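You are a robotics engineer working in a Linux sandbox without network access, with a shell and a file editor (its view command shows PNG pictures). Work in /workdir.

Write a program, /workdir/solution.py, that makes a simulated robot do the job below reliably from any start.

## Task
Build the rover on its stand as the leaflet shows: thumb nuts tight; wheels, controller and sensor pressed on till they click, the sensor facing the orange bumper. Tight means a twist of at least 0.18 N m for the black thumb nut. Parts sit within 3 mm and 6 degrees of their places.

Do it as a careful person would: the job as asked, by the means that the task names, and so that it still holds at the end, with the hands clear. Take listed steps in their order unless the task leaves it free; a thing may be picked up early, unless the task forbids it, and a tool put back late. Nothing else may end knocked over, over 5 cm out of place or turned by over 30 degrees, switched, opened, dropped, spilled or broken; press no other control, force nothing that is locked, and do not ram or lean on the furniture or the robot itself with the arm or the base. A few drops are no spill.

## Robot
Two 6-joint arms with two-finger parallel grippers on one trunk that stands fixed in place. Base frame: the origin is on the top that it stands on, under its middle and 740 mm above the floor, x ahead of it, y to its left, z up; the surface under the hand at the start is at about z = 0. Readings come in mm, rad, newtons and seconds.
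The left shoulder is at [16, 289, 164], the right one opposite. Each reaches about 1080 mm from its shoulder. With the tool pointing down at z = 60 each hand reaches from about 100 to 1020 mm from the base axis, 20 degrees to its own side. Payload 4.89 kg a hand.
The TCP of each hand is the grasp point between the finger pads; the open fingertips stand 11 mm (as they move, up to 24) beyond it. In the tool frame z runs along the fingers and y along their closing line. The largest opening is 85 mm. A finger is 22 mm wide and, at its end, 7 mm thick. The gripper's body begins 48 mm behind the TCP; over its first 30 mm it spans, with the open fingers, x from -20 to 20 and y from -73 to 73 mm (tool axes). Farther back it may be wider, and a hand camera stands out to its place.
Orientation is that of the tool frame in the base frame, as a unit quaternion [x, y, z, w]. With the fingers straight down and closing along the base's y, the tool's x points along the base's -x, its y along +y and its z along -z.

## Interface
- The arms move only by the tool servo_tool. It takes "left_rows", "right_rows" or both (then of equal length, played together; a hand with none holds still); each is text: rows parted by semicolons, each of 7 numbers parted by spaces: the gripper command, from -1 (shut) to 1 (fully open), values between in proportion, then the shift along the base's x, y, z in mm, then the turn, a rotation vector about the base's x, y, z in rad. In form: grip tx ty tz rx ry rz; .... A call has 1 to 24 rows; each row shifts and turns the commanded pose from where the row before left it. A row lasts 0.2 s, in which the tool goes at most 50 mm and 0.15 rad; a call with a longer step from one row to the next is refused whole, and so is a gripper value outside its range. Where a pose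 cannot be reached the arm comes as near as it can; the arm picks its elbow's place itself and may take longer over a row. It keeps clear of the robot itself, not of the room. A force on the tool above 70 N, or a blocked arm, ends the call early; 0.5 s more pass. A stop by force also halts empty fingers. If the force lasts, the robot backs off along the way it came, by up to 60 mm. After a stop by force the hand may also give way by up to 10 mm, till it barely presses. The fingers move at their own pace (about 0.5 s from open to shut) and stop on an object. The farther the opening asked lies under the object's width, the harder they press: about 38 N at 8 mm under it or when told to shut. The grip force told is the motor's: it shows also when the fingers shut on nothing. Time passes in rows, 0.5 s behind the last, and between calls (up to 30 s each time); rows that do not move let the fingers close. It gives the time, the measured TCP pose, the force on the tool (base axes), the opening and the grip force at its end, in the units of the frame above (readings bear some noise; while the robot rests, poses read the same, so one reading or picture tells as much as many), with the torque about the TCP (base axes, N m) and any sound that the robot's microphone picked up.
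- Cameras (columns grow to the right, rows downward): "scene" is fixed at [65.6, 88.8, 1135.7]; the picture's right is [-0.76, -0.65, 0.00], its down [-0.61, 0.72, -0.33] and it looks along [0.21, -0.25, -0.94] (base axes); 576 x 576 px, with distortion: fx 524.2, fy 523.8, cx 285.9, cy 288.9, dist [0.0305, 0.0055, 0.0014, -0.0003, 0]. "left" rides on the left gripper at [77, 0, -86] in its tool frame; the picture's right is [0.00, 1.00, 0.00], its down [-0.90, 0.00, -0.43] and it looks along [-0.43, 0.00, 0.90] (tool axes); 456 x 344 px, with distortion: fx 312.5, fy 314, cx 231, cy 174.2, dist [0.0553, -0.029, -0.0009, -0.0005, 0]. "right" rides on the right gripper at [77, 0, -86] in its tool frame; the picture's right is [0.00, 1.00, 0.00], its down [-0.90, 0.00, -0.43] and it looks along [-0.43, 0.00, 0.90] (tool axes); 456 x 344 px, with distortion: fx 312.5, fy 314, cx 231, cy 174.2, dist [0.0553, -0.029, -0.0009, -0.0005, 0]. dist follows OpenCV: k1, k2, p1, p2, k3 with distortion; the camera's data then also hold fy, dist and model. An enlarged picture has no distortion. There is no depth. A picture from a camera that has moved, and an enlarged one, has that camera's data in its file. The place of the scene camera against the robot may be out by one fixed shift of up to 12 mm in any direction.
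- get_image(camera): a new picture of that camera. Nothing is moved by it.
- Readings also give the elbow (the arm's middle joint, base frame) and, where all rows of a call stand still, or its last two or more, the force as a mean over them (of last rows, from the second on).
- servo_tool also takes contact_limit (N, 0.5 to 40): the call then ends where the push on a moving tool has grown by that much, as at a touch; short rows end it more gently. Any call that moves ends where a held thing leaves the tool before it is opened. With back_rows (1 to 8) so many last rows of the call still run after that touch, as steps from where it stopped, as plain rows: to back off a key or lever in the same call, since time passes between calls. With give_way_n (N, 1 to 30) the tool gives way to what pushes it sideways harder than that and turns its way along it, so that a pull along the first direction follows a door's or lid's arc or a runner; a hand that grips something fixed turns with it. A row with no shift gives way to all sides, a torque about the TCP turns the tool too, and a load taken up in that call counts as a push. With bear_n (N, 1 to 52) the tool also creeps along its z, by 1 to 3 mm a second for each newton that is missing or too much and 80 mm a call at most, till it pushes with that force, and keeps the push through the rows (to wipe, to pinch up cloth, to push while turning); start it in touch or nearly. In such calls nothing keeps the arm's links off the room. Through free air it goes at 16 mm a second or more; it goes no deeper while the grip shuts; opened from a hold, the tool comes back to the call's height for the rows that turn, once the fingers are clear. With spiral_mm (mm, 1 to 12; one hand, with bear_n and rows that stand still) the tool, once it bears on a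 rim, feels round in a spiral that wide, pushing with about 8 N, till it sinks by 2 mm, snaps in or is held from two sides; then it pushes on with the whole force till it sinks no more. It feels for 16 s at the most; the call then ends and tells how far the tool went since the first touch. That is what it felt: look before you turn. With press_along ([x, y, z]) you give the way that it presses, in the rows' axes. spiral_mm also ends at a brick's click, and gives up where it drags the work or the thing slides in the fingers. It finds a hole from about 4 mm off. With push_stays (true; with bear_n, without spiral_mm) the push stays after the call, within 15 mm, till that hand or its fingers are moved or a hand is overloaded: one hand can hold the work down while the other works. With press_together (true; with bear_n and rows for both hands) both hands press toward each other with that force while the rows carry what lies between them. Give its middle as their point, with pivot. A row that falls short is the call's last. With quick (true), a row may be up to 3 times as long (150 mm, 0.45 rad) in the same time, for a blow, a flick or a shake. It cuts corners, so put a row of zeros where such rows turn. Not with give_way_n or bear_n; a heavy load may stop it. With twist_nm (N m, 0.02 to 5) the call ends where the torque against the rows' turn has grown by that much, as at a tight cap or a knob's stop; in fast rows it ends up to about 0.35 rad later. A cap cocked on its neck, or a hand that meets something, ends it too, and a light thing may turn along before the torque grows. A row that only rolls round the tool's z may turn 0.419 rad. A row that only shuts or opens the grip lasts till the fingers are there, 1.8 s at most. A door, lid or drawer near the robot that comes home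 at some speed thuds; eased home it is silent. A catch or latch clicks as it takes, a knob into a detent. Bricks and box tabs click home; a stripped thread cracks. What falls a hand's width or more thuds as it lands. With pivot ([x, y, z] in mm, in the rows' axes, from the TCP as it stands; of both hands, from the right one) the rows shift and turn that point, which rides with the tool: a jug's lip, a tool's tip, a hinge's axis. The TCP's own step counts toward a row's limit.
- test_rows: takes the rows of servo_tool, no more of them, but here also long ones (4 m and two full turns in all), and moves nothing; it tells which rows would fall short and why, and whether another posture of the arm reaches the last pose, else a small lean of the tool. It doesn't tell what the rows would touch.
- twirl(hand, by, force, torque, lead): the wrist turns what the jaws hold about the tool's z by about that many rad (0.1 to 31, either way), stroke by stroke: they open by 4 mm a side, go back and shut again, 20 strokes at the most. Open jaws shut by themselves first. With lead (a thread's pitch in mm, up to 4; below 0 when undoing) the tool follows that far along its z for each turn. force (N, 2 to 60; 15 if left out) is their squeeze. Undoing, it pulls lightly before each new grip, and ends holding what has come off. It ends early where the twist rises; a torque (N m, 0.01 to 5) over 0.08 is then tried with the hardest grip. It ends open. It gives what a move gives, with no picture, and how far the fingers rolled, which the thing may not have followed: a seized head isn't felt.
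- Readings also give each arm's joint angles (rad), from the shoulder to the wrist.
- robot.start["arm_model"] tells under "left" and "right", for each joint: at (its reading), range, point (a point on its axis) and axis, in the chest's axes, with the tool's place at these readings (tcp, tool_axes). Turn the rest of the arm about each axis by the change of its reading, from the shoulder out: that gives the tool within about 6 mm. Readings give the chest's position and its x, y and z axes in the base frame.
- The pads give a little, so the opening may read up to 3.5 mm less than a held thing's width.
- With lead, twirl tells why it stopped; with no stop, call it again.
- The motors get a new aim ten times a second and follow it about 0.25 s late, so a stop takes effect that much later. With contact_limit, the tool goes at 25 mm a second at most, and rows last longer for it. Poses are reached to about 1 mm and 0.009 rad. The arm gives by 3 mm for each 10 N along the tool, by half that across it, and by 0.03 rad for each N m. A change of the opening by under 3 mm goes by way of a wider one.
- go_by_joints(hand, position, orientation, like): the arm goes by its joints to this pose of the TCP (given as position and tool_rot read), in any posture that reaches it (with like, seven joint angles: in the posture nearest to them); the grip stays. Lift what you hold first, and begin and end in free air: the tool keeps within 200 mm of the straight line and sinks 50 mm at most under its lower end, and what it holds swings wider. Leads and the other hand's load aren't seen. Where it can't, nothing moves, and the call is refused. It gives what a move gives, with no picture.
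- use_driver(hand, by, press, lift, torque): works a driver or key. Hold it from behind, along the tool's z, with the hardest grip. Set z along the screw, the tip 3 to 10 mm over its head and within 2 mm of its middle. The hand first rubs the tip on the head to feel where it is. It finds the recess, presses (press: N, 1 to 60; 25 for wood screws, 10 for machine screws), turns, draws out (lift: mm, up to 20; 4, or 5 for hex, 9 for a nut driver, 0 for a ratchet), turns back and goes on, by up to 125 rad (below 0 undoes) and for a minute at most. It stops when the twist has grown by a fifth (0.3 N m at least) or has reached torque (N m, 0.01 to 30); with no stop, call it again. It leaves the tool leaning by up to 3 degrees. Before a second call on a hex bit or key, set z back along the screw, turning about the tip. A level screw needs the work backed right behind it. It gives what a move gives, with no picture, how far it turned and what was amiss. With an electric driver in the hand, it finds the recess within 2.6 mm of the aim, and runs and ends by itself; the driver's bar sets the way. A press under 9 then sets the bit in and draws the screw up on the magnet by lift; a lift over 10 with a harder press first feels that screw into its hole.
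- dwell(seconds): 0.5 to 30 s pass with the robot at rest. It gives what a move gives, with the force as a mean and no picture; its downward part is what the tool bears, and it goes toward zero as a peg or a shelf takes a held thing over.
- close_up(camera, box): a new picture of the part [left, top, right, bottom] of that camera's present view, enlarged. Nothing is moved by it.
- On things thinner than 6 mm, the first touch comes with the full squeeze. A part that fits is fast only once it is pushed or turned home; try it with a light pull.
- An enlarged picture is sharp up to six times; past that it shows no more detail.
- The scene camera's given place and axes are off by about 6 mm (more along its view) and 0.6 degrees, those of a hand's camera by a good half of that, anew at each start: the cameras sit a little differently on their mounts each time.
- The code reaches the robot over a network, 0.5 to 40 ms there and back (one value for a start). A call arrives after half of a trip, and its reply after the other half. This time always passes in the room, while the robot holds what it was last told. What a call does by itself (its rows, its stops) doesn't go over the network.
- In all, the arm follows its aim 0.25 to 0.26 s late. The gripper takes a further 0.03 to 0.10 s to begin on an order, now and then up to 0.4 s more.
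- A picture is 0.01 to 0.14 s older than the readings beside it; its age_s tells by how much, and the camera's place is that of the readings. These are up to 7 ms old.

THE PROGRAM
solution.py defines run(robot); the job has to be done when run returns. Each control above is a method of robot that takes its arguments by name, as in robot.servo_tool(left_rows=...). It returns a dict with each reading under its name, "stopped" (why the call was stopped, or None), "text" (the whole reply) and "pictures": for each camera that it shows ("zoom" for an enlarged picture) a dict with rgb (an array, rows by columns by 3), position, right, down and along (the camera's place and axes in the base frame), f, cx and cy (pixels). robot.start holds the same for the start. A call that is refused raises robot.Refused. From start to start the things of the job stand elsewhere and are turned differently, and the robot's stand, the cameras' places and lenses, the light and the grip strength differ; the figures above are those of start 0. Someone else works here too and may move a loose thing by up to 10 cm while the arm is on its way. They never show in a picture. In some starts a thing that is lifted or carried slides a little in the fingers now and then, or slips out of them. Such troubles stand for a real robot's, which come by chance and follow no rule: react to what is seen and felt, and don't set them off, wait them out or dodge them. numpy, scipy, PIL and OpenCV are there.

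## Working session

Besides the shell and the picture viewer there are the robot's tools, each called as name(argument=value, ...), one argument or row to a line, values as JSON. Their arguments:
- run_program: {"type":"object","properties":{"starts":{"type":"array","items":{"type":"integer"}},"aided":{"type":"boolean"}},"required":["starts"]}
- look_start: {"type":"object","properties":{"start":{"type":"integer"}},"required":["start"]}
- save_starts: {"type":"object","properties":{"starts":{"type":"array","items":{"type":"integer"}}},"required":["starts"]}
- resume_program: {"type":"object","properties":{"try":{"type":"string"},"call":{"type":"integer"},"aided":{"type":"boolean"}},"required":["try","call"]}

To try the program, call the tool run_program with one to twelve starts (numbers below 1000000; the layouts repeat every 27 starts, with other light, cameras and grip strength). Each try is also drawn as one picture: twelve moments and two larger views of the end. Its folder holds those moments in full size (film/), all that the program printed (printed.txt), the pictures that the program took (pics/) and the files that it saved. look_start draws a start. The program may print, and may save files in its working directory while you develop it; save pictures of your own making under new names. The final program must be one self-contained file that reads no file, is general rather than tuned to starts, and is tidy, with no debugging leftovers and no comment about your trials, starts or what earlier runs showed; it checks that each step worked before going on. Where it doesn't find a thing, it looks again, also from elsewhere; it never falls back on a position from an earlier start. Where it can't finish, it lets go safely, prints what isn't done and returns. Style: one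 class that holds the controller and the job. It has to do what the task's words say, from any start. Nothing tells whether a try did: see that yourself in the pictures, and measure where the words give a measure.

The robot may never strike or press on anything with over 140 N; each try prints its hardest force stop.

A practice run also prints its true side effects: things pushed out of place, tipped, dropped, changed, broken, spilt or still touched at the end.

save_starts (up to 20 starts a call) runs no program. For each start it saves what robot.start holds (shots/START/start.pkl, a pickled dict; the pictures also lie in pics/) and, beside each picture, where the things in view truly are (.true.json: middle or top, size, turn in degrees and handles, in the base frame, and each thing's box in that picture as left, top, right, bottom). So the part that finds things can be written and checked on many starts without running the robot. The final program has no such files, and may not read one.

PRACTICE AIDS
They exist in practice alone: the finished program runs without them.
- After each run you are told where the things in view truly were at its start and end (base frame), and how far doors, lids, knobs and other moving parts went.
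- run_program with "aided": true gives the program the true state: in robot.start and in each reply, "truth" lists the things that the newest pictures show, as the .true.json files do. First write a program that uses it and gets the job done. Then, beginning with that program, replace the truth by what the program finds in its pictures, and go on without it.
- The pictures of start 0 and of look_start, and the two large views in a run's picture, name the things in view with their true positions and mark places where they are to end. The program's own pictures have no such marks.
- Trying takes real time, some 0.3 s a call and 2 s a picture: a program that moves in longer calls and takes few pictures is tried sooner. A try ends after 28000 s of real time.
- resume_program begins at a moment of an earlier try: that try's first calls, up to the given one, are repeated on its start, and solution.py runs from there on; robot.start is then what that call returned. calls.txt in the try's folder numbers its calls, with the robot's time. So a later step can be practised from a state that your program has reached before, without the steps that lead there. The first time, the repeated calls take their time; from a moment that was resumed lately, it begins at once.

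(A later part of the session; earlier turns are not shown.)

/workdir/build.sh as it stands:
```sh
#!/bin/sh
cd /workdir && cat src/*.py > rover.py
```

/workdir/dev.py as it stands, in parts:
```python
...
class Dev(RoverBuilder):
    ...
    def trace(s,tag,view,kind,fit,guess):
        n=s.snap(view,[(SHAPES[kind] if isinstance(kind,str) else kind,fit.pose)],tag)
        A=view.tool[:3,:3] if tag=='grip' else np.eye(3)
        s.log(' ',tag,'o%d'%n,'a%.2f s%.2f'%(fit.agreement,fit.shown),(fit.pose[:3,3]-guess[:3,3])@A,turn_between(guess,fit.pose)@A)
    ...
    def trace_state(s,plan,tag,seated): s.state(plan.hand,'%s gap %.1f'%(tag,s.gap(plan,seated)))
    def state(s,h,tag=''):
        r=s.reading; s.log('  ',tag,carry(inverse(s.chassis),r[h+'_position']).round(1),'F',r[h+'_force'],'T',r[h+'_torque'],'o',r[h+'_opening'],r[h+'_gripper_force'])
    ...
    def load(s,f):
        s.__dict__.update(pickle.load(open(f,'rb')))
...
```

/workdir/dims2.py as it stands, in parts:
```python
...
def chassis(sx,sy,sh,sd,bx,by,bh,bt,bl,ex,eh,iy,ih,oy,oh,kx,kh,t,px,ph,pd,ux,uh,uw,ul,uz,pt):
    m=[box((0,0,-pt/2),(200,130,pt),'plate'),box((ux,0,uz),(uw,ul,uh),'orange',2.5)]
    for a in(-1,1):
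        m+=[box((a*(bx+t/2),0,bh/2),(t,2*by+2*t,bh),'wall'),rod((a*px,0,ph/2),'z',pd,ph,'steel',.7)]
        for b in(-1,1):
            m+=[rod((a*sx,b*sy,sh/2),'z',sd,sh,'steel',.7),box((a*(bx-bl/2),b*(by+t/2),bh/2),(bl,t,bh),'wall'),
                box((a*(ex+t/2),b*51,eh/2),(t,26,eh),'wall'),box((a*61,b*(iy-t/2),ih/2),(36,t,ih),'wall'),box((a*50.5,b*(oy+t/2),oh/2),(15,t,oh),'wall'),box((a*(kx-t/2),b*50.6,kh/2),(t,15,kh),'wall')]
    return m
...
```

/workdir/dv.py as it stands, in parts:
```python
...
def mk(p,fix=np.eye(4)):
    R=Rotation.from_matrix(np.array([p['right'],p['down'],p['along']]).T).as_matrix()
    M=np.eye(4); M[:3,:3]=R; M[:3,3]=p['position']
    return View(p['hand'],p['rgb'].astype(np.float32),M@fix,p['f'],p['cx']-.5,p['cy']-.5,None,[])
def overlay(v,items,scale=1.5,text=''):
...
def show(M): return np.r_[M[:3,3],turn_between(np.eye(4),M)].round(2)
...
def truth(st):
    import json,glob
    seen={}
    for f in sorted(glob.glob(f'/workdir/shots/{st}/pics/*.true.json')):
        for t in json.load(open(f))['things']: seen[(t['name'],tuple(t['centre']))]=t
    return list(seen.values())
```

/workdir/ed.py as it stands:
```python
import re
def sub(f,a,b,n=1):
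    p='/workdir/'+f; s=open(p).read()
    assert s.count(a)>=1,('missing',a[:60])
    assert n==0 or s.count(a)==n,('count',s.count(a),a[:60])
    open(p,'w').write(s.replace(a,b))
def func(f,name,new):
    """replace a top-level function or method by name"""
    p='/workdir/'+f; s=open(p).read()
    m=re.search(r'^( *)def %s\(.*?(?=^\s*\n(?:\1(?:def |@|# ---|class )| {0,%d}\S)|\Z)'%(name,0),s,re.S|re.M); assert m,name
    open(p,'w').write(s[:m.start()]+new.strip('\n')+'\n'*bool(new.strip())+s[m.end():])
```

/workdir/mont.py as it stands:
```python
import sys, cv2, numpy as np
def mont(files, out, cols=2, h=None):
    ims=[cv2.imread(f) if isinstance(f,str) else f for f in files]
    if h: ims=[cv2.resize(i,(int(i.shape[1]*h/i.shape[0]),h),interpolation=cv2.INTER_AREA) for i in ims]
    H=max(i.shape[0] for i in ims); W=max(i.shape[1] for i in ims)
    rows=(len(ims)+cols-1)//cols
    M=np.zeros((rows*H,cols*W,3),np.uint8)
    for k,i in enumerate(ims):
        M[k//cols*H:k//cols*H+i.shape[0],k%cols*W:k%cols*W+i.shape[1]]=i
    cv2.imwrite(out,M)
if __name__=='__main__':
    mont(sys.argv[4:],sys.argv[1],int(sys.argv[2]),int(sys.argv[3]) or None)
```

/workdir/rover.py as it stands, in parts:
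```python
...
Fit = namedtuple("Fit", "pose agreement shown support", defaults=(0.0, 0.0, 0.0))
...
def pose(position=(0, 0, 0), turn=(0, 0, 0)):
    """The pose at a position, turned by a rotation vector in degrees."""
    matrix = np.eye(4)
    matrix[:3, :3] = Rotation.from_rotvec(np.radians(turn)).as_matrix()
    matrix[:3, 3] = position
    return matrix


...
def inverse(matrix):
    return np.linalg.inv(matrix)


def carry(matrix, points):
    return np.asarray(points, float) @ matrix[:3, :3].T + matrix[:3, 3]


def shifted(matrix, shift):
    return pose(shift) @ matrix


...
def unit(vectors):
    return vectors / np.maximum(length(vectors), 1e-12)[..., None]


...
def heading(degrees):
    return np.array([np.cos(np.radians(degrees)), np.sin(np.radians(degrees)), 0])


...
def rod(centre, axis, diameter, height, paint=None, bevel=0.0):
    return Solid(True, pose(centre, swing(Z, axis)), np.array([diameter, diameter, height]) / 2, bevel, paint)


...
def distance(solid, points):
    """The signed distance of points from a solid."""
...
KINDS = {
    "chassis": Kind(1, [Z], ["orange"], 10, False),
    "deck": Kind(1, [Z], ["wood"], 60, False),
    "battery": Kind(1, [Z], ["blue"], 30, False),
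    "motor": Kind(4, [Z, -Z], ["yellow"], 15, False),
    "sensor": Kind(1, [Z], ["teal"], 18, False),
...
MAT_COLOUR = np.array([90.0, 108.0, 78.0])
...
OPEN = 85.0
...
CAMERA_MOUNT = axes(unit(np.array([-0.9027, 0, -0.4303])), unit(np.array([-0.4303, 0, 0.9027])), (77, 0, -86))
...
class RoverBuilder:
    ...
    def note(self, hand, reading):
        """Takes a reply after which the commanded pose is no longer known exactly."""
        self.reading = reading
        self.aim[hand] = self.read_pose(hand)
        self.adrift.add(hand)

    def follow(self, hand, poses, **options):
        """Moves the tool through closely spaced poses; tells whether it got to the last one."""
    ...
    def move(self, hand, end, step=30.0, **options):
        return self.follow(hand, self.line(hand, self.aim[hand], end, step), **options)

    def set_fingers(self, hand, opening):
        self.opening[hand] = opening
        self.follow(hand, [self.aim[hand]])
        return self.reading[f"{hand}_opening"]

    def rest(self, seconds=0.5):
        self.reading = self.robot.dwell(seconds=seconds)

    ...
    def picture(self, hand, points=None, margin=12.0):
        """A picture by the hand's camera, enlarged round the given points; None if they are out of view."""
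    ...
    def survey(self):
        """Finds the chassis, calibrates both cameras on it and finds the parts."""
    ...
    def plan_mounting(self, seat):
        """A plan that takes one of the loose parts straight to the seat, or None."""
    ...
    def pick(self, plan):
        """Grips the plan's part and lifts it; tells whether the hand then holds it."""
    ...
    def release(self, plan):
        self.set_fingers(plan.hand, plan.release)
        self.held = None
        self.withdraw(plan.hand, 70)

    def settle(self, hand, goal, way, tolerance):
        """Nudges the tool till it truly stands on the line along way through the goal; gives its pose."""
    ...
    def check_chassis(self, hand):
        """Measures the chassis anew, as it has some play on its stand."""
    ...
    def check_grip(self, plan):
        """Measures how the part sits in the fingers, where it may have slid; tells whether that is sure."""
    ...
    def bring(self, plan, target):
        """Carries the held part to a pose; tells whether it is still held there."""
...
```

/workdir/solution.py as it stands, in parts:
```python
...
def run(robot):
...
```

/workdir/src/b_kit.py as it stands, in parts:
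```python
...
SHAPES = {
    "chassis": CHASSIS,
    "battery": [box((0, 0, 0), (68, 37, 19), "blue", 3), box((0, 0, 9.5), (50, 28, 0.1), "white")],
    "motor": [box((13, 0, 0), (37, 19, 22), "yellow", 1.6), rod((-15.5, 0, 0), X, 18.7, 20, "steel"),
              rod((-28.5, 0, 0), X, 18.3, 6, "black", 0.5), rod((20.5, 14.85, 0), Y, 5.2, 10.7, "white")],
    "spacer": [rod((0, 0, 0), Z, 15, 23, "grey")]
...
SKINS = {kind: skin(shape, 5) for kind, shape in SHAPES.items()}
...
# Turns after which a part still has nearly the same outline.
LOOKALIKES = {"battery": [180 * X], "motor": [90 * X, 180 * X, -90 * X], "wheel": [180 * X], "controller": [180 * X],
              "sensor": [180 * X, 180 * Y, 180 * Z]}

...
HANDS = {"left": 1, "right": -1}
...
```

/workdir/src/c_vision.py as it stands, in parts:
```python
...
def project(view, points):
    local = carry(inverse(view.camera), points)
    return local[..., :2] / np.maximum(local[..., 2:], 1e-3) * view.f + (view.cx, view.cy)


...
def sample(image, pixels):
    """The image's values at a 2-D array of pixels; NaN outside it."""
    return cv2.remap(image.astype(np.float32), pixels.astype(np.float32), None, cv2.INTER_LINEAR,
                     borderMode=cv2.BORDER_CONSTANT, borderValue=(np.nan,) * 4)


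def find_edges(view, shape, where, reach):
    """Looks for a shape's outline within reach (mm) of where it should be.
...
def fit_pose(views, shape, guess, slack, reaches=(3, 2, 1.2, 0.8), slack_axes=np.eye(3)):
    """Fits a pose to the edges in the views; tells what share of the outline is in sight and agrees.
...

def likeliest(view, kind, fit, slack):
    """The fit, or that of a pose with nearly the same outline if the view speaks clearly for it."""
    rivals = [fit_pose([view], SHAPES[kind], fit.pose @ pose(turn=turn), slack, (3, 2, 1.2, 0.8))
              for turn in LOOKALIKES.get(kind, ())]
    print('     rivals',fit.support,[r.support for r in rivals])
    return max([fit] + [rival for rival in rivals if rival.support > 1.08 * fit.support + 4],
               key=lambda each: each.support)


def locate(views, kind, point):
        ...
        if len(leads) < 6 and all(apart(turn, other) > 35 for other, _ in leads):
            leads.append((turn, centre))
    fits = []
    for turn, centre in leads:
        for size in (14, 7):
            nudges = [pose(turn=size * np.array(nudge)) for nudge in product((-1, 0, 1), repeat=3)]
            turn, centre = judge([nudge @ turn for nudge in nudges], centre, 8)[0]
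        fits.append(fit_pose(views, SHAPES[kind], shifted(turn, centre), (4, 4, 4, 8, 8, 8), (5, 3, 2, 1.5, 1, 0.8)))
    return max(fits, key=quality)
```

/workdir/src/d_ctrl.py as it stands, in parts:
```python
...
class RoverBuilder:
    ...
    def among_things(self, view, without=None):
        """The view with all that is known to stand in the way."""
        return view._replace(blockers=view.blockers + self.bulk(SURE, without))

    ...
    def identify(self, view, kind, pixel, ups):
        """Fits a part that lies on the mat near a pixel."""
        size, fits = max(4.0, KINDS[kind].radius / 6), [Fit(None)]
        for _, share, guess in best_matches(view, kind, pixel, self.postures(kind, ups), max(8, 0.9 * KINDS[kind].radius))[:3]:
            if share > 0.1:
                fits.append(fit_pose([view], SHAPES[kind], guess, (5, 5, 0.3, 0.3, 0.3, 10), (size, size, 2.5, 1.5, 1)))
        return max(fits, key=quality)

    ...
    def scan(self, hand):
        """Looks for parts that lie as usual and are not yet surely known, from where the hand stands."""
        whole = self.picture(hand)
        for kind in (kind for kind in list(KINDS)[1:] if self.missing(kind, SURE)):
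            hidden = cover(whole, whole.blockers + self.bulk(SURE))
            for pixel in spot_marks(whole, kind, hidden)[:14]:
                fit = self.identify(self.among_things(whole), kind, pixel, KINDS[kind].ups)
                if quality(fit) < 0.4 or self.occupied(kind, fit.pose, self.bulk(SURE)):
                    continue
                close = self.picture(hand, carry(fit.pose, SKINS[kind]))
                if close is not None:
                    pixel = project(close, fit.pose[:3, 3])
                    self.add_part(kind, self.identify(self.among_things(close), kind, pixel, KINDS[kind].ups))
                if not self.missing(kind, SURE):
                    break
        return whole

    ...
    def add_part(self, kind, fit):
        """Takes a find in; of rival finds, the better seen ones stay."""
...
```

View /workdir/tmp/m.jpg

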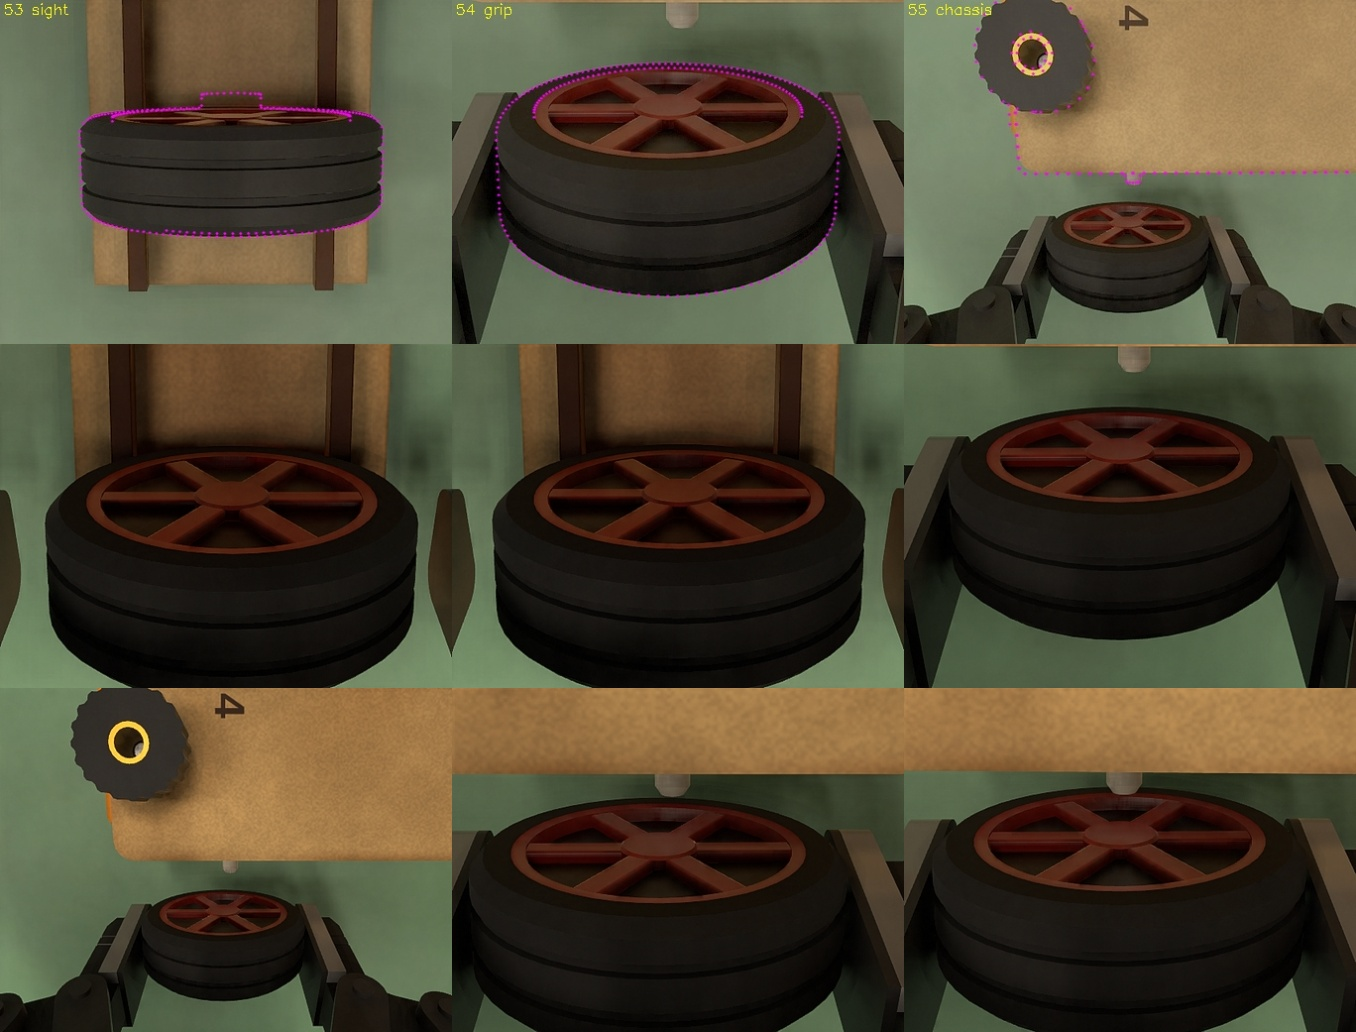

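```bash
cd /workdir && python3 - <<'E'
from dv import *
import glob,json
from PIL import Image
ims=[]
for st in (1,0,3,5):
    d=pickle.load(open(f'runs/016_start{st}/survey.pkl','rb'))
    W=[p for p in d['parts'] if p.kind=='wheel']
    print(st,[(p.pose[:3,3].round().tolist(),round(float(np.degrees(np.arctan2(p.pose[1,2],p.pose[0,2])))),round(p.quality,2)) for p in W])
    if st in(1,5):
      for f in sorted(glob.glob(f'runs/016_start{st}/pics/*_zoom.json'))[:70]:
        j=json.load(open(f))
        if f.endswith('true.json'): continue
        if j.get('f',0)>600:
            im=np.array(Image.open(f[:-5]+'.png').convert('RGB')).astype(int)
            if ((im[...,0]>1.8*im[...,1])&(im[...,0]>40)&(im[...,2]>0.6*im[...,1])).mean()>0.004: ims.append(f[:-5]+'.png')
print(ims); import subprocess; subprocess.run(['python3','mont.py','tmp/m.jpg','3','344']+ims[:9])
E
```

```text
1 [([200.0, 288.0, 34.0], -82, np.float64(0.99)), ([209.0, 229.0, 34.0], -82, np.float64(0.99)), ([297.0, -388.0, 34.0], -119, np.float64(0.86)), ([267.0, -441.0, 34.0], -119, np.float64(0.95))]
0 [([119.0, 231.0, 34.0], -87, np.float64(0.99)), ([116.0, 291.0, 34.0], -87, np.float64(0.99)), ([164.0, -319.0, 34.0], -76, np.float64(0.98)), ([179.0, -377.0, 34.0], -76, np.float64(1.0))]
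3 [([319.0, 206.0, 34.0], -94, np.float64(0.95)), ([315.0, 146.0, 34.0], -94, np.float64(0.81)), ([276.0, -327.0, 34.0], -112, np.float64(0.98)), ([253.0, -383.0, 34.0], -112, np.float64(0.95))]
5 [([173.0, 299.0, 34.0], -82, np.float64(0.99)), ([181.0, 240.0, 34.0], -82, np.float64(1.0)), ([216.0, -336.0, 34.0], -84, np.float64(1.0)), ([223.0, -396.0, 34.0], -84, np.float64(0.9))]
['runs/016_start1/pics/046_zoom.png', 'runs/016_start1/pics/047_zoom.png', 'runs/016_start1/pics/125_zoom.png', 'runs/016_start1/pics/137_zoom.png', 'runs/016_start5/pics/044_zoom.png', 'runs/016_start5/pics/045_zoom.png', 'runs/016_start5/pics/076_zoom.png', 'runs/016_start5/pics/114_zoom.png', 'runs/016_start5/pics/133_zoom.png']
```

View /workdir/tmp/m.jpg

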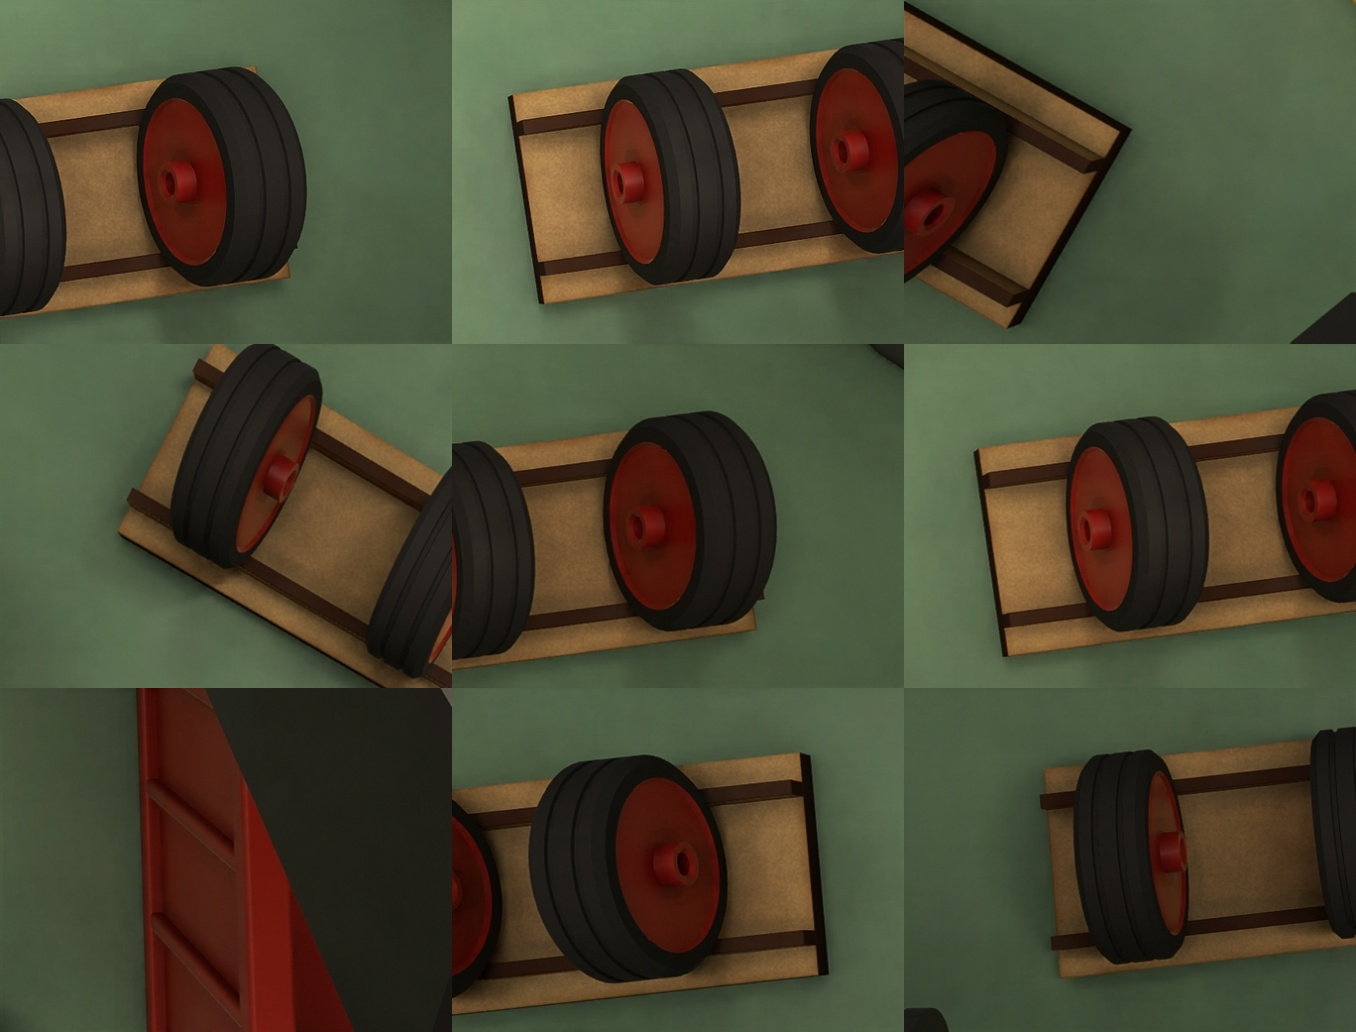

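```bash
cd /workdir && cat >> dv.py <<'E'
import json
from PIL import Image
def loadview(path,state,hand=None):
    j=json.load(open(path+'.json')); j['rgb']=np.array(Image.open(path+'.png').convert('RGB'))
    hand=hand or j.get('camera') or j.get('of'); j['hand']=hand
    v=mk(j,state['correction'][hand]); return v._replace(rgb=v.rgb*(MAT_COLOUR/np.median(state['mat_colours'][hand],0)).astype(np.float32),tool=mk(j).camera@inverse(CAMERA_MOUNT))
def fitdims(items,make,p0,names,reaches=(2,1.2,.8,.6)):
    """items: list of (views,pose). fits shared dims and a pose for each item"""
    p=np.array(p0,float); poses=[M for _,M in items]
    for reach in reaches:
        sh=make(p)
        poses=[fit_pose(vs,sh,M,(1,1,.5,1,1,1),(reach,reach)).pose for (vs,_),M in zip(items,poses)]
        data=[]
        for (vs,_),M in zip(items,poses):
            for v in vs:
                loc,pl,off,_,_=find_edges(v,sh,M,reach)
                d=np.array([abs(distance(s._replace(half=s.half-s.bevel),loc)-s.bevel) for s in sh]); own=d.argmin(0)
                data.append((M,loc,pl,off,own))
        def res(q):
            s2=make(q); out=[]
            for M,loc,pl,off,own in data:
                L=loc.copy()
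                for k,(a,b) in enumerate(zip(sh,s2)):
                    m=own==k
                    if m.any(): L[m]=carry(b.frame,carry(inverse(a.frame),loc[m])/a.half*b.half)
                out.append((carry(M,L)*pl).sum(1)-off)
            return np.r_[np.concatenate(out),0.05*(q-p0)]
        p=least_squares(res,p,loss='cauchy',f_scale=reach/4).x
    print(dict(zip(names,p.round(2)))); return p,poses
E
cat runs/016_start1/pics/046_zoom.json; python3 - <<'E'
import sys; sys.path.insert(0,'/workdir')
from dv import *
for t in truth(1):
    if any(w in t['name'] for w in('wheel','sensor','controller')): print(t)
E
```

```text
{"position": [239.6, 88.0, 439.5], "right": [0.0001, 1.0, 0.0051], "down": [0.999, 0.0001, -0.0439], "along": [-0.0439, 0.0051, -0.999], "f": 1566.3, "cx": -529.2, "cy": 258.1, "age_s": 0.039}{'name': 'rover wheel', 'centre': [210.0, 227.0, 34.0], 'size': [56.0, 55.0, 22.0], 'yaw': 8.0, 'tilt': 90, 'foot_top_z': [6.0, 61.0], 'box': [86, 317, 107, 352]}
{'name': 'rover wheel', 'centre': [202.0, 286.0, 34.0], 'size': [56.0, 55.0, 22.0], 'yaw': -172.0, 'tilt': 90, 'foot_top_z': [6.0, 61.0], 'box': [48, 326, 71, 361]}
{'name': 'rover wheel', 'centre': [299.0, -387.0, 34.0], 'size': [56.0, 55.0, 22.0], 'yaw': -29.0, 'tilt': 90, 'foot_top_z': [6.0, 61.0], 'box': [444, 230, 466, 263]}
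{'name': 'rover wheel', 'centre': [270.0, -440.0, 34.0], 'size': [56.0, 55.0, 22.0], 'yaw': 151.0, 'tilt': 90, 'foot_top_z': [6.0, 61.0], 'box': [477, 243, 499, 276]}
```

```bash
cd /workdir && cat > t10.py <<'E'
from dv import *
S={st:pickle.load(open(f'runs/016_start{st}/survey.pkl','rb')) for st in(1,5)}
def W(st,k,flip): 
    M=[p for p in S[st]['parts'] if p.kind=='wheel'][k].pose; return M@pose(turn=180*X*flip)
L=lambda st,n,h: loadview(f'runs/016_start{st}/pics/{n:03d}_zoom',S[st],h)
items=[([L(1,46,'left'),L(1,47,'left')],W(1,0,1)),([L(1,47,'left')],W(1,1,1)),([L(1,137,'right')],W(1,3,0)),([L(5,44,'left')],W(5,0,1)),([L(5,45,'left')],W(5,1,1)),([L(5,114,'right')],W(5,3,0))]
def make(p):
    D,T,R,hd,hl,hole,rz=p
    return [rod((0,0,0),Z,D,T,'black',3),rod((0,0,-rz),Z,R,0.1,'red'),rod((0,0,-(hl+7)/2),Z,hd,hl-7,'orange'),rod((0,0,-hl),Z,hole,0.2,'hole')]
p,poses=fitdims(items,make,[56,18,44,11,13,6,9.05],'D T R hd hl hole rz'.split())
ims=[overlay(vs[0],[(make(p),M)],1) for (vs,_),M in zip(items,poses)]
print([show(M)[:3] for M in poses])
cv2.imwrite('tmp/m.jpg',np.vstack([np.hstack(ims[:3]),np.hstack(ims[3:])]))
E
python3 t10.py
```

```text
{'D': np.float64(55.86), 'T': np.float64(18.15), 'R': np.float64(43.9), 'hd': np.float64(10.84), 'hl': np.float64(13.06), 'hole': np.float64(1.48), 'rz': np.float64(9.01)}
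[array([200.54, 288.  ,  34.13]), array([208.98, 228.58,  34.04]), array([ 267.5 , -440.84,   34.2 ]), array([173.22, 299.34,  33.58]), array([181.29, 239.98,  33.59]), array([ 222.2 , -396.17,   33.84])]
```

View /workdir/tmp/m.jpg

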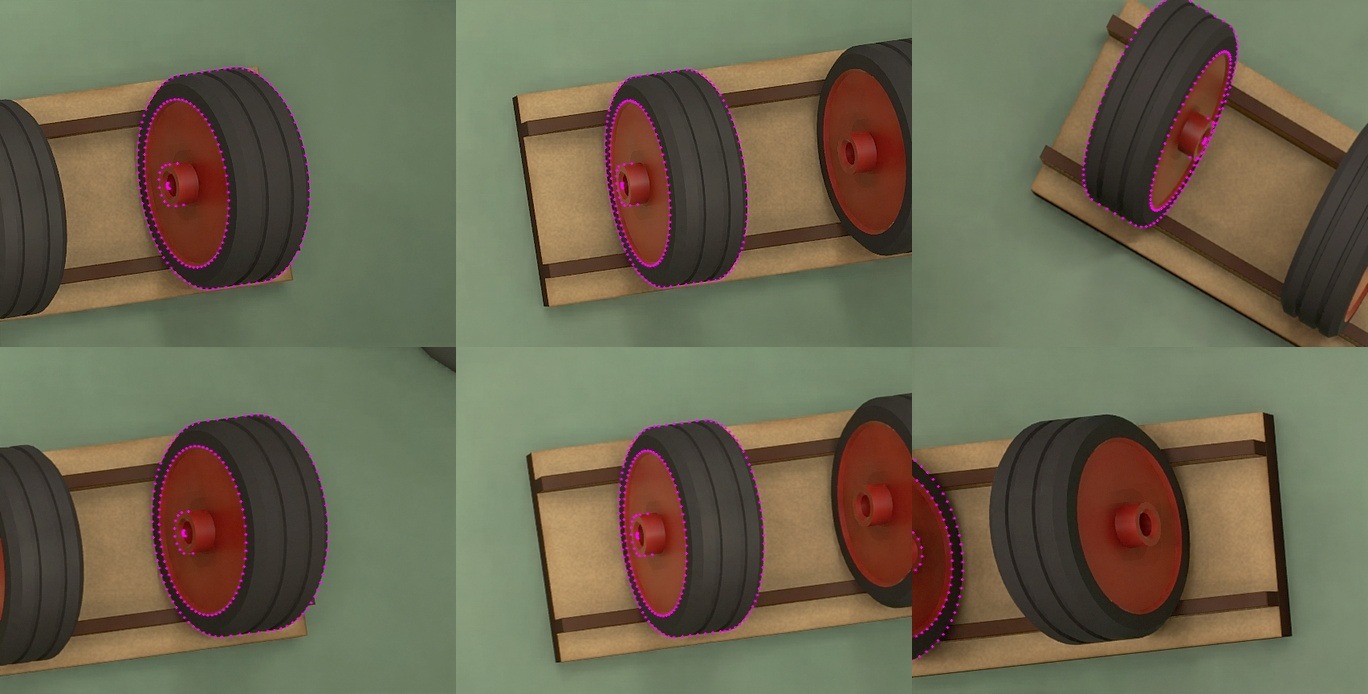

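```bash
cd /workdir && cat >> t10.py <<'E'
ims=[]
its=[(items[k][0][0],poses[k]) for k in (0,2,3)]+[(L(5,114,'right'),None)]
v=its[-1][0]; its[-1]=(v,fit_pose([v],make(p)[:2],W(5,2,0),(2,2,1,1,1,1)).pose)
for v,M in its:
    c=project(v,carry(M,(0,0,-9))); s=6
    im=cv2.getRectSubPix(np.clip(255*(v.rgb[:,:,::-1]/200).clip(0,1)**.6,0,255).astype(np.uint8),(110,86),tuple(c)); im=cv2.resize(im,None,fx=s,fy=s,interpolation=cv2.INTER_CUBIC)
    for z,r,col in((-13,5.5,(255,0,255)),(-11,5.5,(0,255,0)),(-5,5.5,(255,255,0))):
        for a in range(0,360,12):
            u=(project(v,carry(M,r*heading(a)+z*Z))-c+(55,43))*s-.5; cv2.circle(im,tuple(int(x) for x in u),1,col,-1)
    ims.append(im)
cv2.imwrite('tmp/m.jpg',np.vstack([np.hstack(ims[:2]),np.hstack(ims[2:])]))
E
python3 t10.py
```

```text
{'D': np.float64(55.86), 'T': np.float64(18.15), 'R': np.float64(43.9), 'hd': np.float64(10.84), 'hl': np.float64(13.06), 'hole': np.float64(1.48), 'rz': np.float64(9.01)}
[array([200.54, 288.  ,  34.13]), array([208.98, 228.58,  34.04]), array([ 267.5 , -440.84,   34.2 ]), array([173.22, 299.34,  33.58]), array([181.29, 239.98,  33.59]), array([ 222.2 , -396.17,   33.84])]
```

View /workdir/tmp/m.jpg

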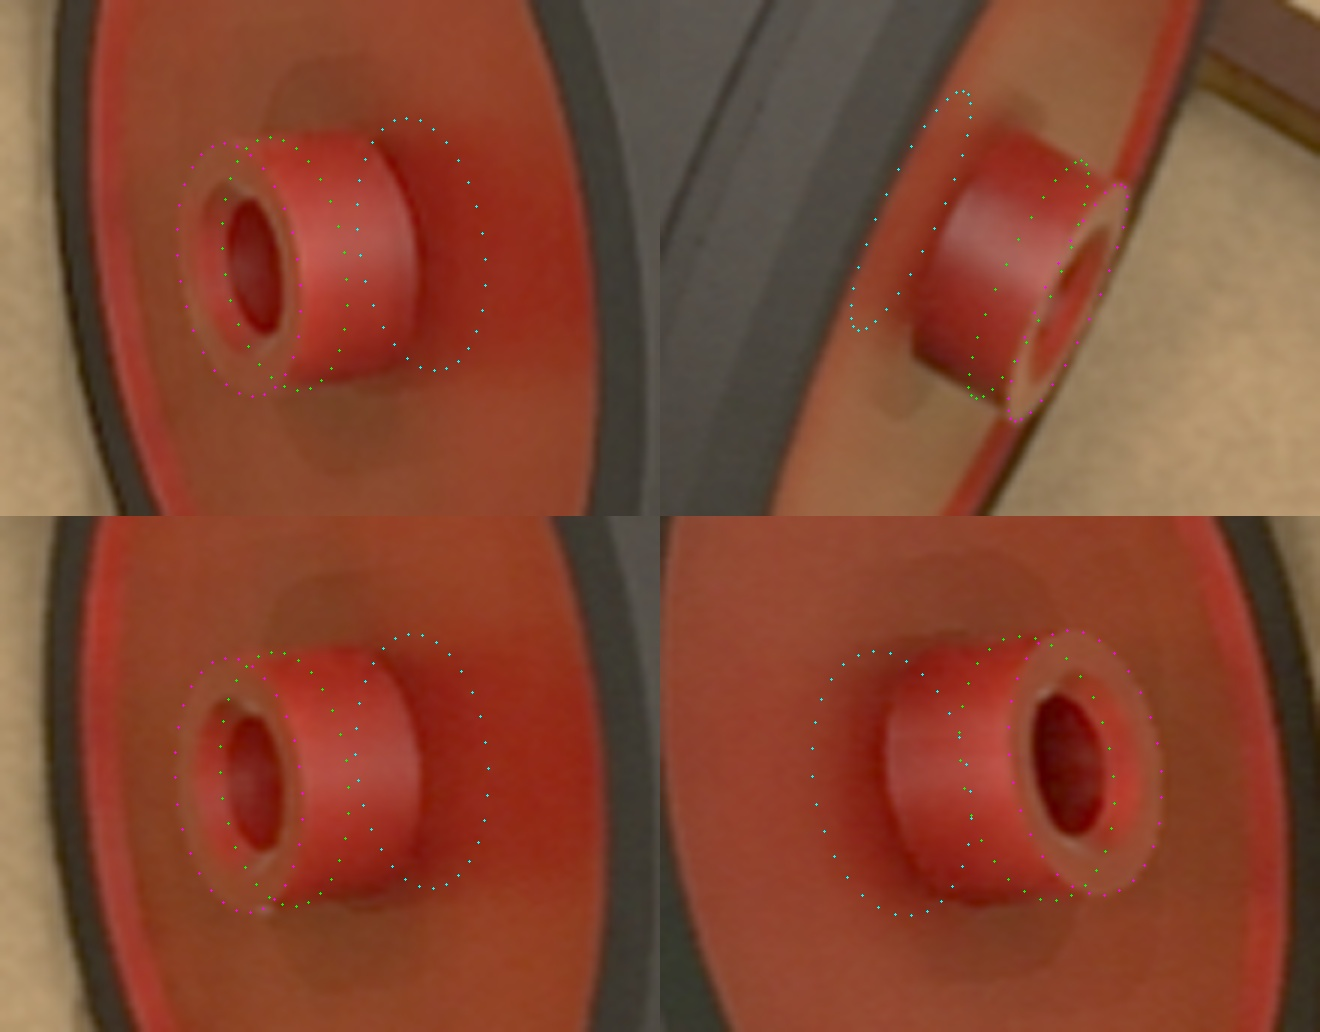

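```bash
cd /workdir && python3 - <<'E'
from ed import *
func('src/c_vision.py','likeliest','''
def spoke_contrast(view, where):
    """How strongly the side of a wheel that faces the camera shows six spokes."""
    side = np.sign((view.camera[:3, 3] - where[:3, 3]) @ where[:3, 2])
    around = np.arange(0, 360, 5)
    rings = [[radius * heading(a) + 8.7 * side * Z for a in around] for radius in (12, 14.5, 17)]
    shades = np.log(sample(view.rgb[..., 0], project(view, carry(where, rings))) + 8)
    return abs(np.nan_to_num(shades - np.nanmean(shades)) @ np.exp(6j * np.radians(around))).mean() / len(around)


def likeliest(views, kind, fit):
    """The fit, or that of a pose with nearly the same outline if the views speak clearly for it.

    A wheel that shows only edge-on counts as not surely seen.
    """
    if kind == "wheel":
        facing = [unit(view.camera[:3, 3] - fit.pose[:3, 3]) @ fit.pose[:3, 2] for view in views]
        best = np.argmax(np.abs(facing))
        if abs(facing[best]) < 0.22:
            return fit._replace(agreement=min(fit.agreement, 0.7))
        print('     spokes %.2f %.3f'%(facing[best],spoke_contrast(views[best], fit.pose)))
        wrong = (spoke_contrast(views[best], fit.pose) > 0.045) != (facing[best] > 0)
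        return fit._replace(pose=fit.pose @ pose(turn=180 * wrong * X))
    rivals = [fit_pose(views, SHAPES[kind], fit.pose @ pose(turn=turn), (1.5, 1.5, 1.5, 0.5, 0.5, 1))
              for turn in LOOKALIKES.get(kind, ())]
    if rivals: print('     rivals',fit.support,[int(r.support) for r in rivals])
    return max([fit] + [rival for rival in rivals if rival.support > 1.08 * fit.support + 4],
               key=lambda each: each.support)
''')
sub('src/b_kit.py',''', "wheel": [180 * X], "controller": [180 * X],
              "sensor"''',''', "controller": [180 * X],
              "sensor"''')
E
./build.sh; cat > t11.py <<'E'
from dv import *
import glob
for run,st in (('016',1),('016',0),('016',3),('016',5),('018',1)):
    S=pickle.load(open(f'runs/016_start{st}/survey.pkl','rb'))
    W=[p.pose for p in S['parts'] if p.kind=='wheel']
    out=[]
    for f in sorted(glob.glob(f'runs/{run}_start{st}/pics/*_zoom.png')):
        n=int(f.split('/')[-1][:3])
        if (run=='016' and n>160) or (run=='018' and not 640<n<652): continue
        j=json.load(open(f[:-4]+'.json'))
        best=None
        for h in HANDS:
            v=loadview(f[:-4],S,h)
            for M in W:
                u=project(v,carry(M,SKINS['wheel']))
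                if u.min()>0 and (u<(456,344)).all() and v.f>500:
                    ft=fit_pose([v],SHAPES['wheel'],M,(2,2,1,1,1,1))
                    if best is None or ft.agreement>best[1].agreement: best=(v,ft)
        if best and best[1].agreement>.6:
            v,ft=best; fc=unit(v.camera[:3,3]-ft.pose[:3,3])@ft.pose[:3,2]
            hubside=np.sign(ft.pose[1,3])*np.sign(fc*ft.pose[1,2])<0
            out.append((n,'hub' if hubside else 'spoke',round(abs(float(fc)),2),round(float(spoke_contrast(v,ft.pose)),3)))
    print(st,out)
E
python3 t11.py
```

```text
1 [(46, 'hub', 0.45, 0.007), (47, 'hub', 0.34, 0.013)]
0 [(45, 'hub', 0.34, 0.014), (46, 'hub', 0.45, 0.007), (107, 'hub', 0.43, 0.01), (108, 'hub', 0.43, 0.009)]
3 [(49, 'hub', 0.29, 0.008), (50, 'hub', 0.16, 0.008), (110, 'hub', 0.44, 0.008)]
5 [(44, 'hub', 0.47, 0.007), (45, 'hub', 0.36, 0.008), (114, 'hub', 0.51, 0.006), (133, 'hub', 0.23, 0.015)]
1 [(644, 'spoke', 0.09, 0.035)]
```

```bash
cd /workdir && sed -n 580,592p runs/018_start1/calls.txt | cut -c1-150; python3 - <<'E'
from ed import *
sub('src/c_vision.py','> 0.045) != (facing','> 0.03) != (facing')
sub('src/c_vision.py','''    return max(fits, key=quality)
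''','''    return likeliest(views, kind, max(fits, key=quality))
''')
sub('src/d_ctrl.py','''                    pixel = project(close, fit.pose[:3, 3])
                    self.add_part(kind, self.identify(self.among_things(close), kind, pixel, KINDS[kind].ups))
''','''                    close = self.among_things(close)
                    fit = self.identify(close, kind, project(close, fit.pose[:3, 3]), KINDS[kind].ups)
                    if fit.pose is not None:
                        self.add_part(kind, likeliest([close], kind, fit))
''')
E
./build.sh
```

```text
580 966.8 s servo_tool
581 1027.0 s twirl
582 1101.0 s twirl
583 1101.0 s close_up
584 1101.9 s servo_tool
585 1103.5 s servo_tool
586 1103.5 s get_image
587 1108.5 s servo_tool
588 1108.6 s test_rows
589 1108.6 s test_rows
590 1113.2 s servo_tool
591 1114.2 s dwell
592 1114.2 s close_up
```

```bash
cd /workdir && python3 - <<'E'
from dv import *
d=pickle.load(open('runs/016_start1/step3.pkl','rb'))
nuts=[p for p in d['parts'] if p.kind=='nut']
for p,s in zip(nuts,d['steps'][4]): p.seat=s; s.part=p; p.quality=1
for p in d['parts']:
    if p.kind=='wheel' and p.pose[1,3]>0: p.pose=p.pose@pose(turn=180*X)
pickle.dump(d,open('tmp/nuts1.pkl','wb'))
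E
cat > solution.py <<'E'
import sys
sys.path.insert(0,'/workdir')
from dev import *
def ready(b,seat):
    plan=b.plan_mounting(seat); assert b.pick(plan); h=plan.hand
    where=inverse(b.chassis)@plan.target
    at=lambda gap: shifted(b.chassis@where,-gap*plan.way)
    assert b.bring(plan,at(seat.entry+10)); b.check_grip(plan); b.check_chassis(h)
    if seat.kind=='wheel':
        v=b.picture(h,carry(plan.part.pose,SKINS['wheel'])); likeliest([v],'wheel',Fit(plan.part.pose,1,1,1))
    rd=at(seat.entry+2.5)@inverse(plan.grip); b.move(h,rd,4); b.rest(); b.settle(h,rd,plan.way,0.45)
    return plan,h,at,at(0)@inverse(plan.grip)
def extra(r): print('    ',[l for l in r['text'].split('\n') if not l.startswith(('left_','right_','time','chest','right joints','left joints'))])
def run(robot):
    b=Dev(robot,'/workdir/tmp/nuts1.pkl'); b.reading=robot.start; b.note('right',robot.start)
    try:
        for seat in b.steps[5][:2]+b.steps[6]+b.steps[7]:
            plan,h,at,seated=ready(b,seat)
            b.move(h,shifted(b.aim[h],(seat.entry+5.5)*plan.way),2,contact_limit=4); b.trace_state(plan,'in',seated); extra(b.reading)
            b.picture(h)
            for i in range(14):
                b.follow(h,[shifted(b.aim[h],plan.way)]*3); b.trace_state(plan,'push',seated); extra(b.reading)
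                if 'click' in b.reading['text'] or np.linalg.norm(b.reading[h+'_force'])>40: break
            b.picture(h); b.check_grip(plan)
            b.release(plan); b.set_fingers(h,OPEN); plan.part.seat=seat; plan.part.quality=1; seat.part=plan.part
            w=b.chassis@seat.where; v=b.among_things(b.picture(h,carry(w,SKINS[seat.kind])),plan.part)
            b.trace('seat',v,seat.kind,fit_pose([v],SHAPES[seat.kind],w,(3,3,3,1,1,1)),w)
        print([t for t in b.robot.get_image(camera='scene').get('truth',[])])
    except Exception:
        import traceback; traceback.print_exc(file=sys.stdout)
    finally:
        print('cpu',time.process_time()); print('\n'*3000)
E
grep -n "scene" runs/018_start1/calls.txt
```

```text
(no output)
```

resume_program(
  try="runs/018_start1",
  call=586,
  aided=true,
)

```text
start 1: the program ran to its end; ended at 1149 s after 174 calls; force stops 0; side effects: none; picture: runs/019_start1/film.png
truly, at the start (base frame, mm): yellow gear motor middle [173.0, 81.0, 11.0], turned -3.0 degrees; yellow gear motor middle [211.0, 140.0, 11.0], turned 164.0 degrees; yellow gear motor middle [262.0, -163.0, 11.0], turned 9.0 degrees; yellow gear motor middle [245.0, -278.0, 11.0], turned -147.0 degrees; blue battery pack middle [330.0, 139.0, 10.0], turned 89.0 degrees; wooden deck middle [508.0, -318.0, 26.0], turned -123.0 degrees; white spacer middle [394.0, 168.0, 12.0], turned -91.0 degrees; white spacer middle [179.0, -248.0, 12.0], turned -116.0 degrees; white spacer middle [97.0, 227.0, 12.0], turned -120.0 degrees; white spacer middle [312.0, 305.0, 12.0], turned -150.0 degrees; rover wheel middle [210.0, 227.0, 34.0], turned 8.0 degrees; rover wheel middle [202.0, 286.0, 34.0], turned -172.0 degrees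; rover wheel middle [299.0, -387.0, 34.0], turned -29.0 degrees; rover wheel middle [270.0, -440.0, 34.0], turned 151.0 degrees; black thumb nut middle [324.0, -213.0, 9.0], turned -93.0 degrees; black thumb nut middle [162.0, -19.0, 9.0], turned 10.0 degrees
truly, at the end (base frame, mm): yellow gear motor middle [332.0, 61.0, 41.0], turned -36.0 degrees; yellow gear motor middle [265.0, -28.0, 60.0], turned -36.0 degrees; yellow gear motor middle [339.0, -80.0, 71.0], turned 144.0 degrees; wooden deck middle [335.0, -3.0, 94.0], turned -127.0 degrees; rover wheel middle [210.0, 227.0, 34.0], turned 8.0 degrees; rover wheel middle [202.0, 286.0, 34.0], turned -172.0 degrees; rover wheel middle [233.0, -149.0, 11.0], turned -11.0 degrees; rover wheel middle [211.0, 67.0, 11.0], turned -46.0 degrees; black thumb nut middle [284.0, 73.0, 64.0], turned 103.0 degrees; black thumb nut middle [150.0, -21.0, 9.0], turned 10.0 degrees; black thumb nut middle [244.0, 20.0, 76.0], turned -92.0 degrees; black thumb nut middle [387.0, -84.0, 98.0], turned -2.0 degrees; green controller middle [339.0, -24.0, 91.0], turned 82.0 degrees; distance sensor middle [344.0, 89.0, 14.0], turned -115.0 degrees; rover base middle [332.0, -7.0, 59.0], turned -127.0 degrees; wheel rest middle [206.0, 258.0, 6.0], turned -82.0 degrees
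```

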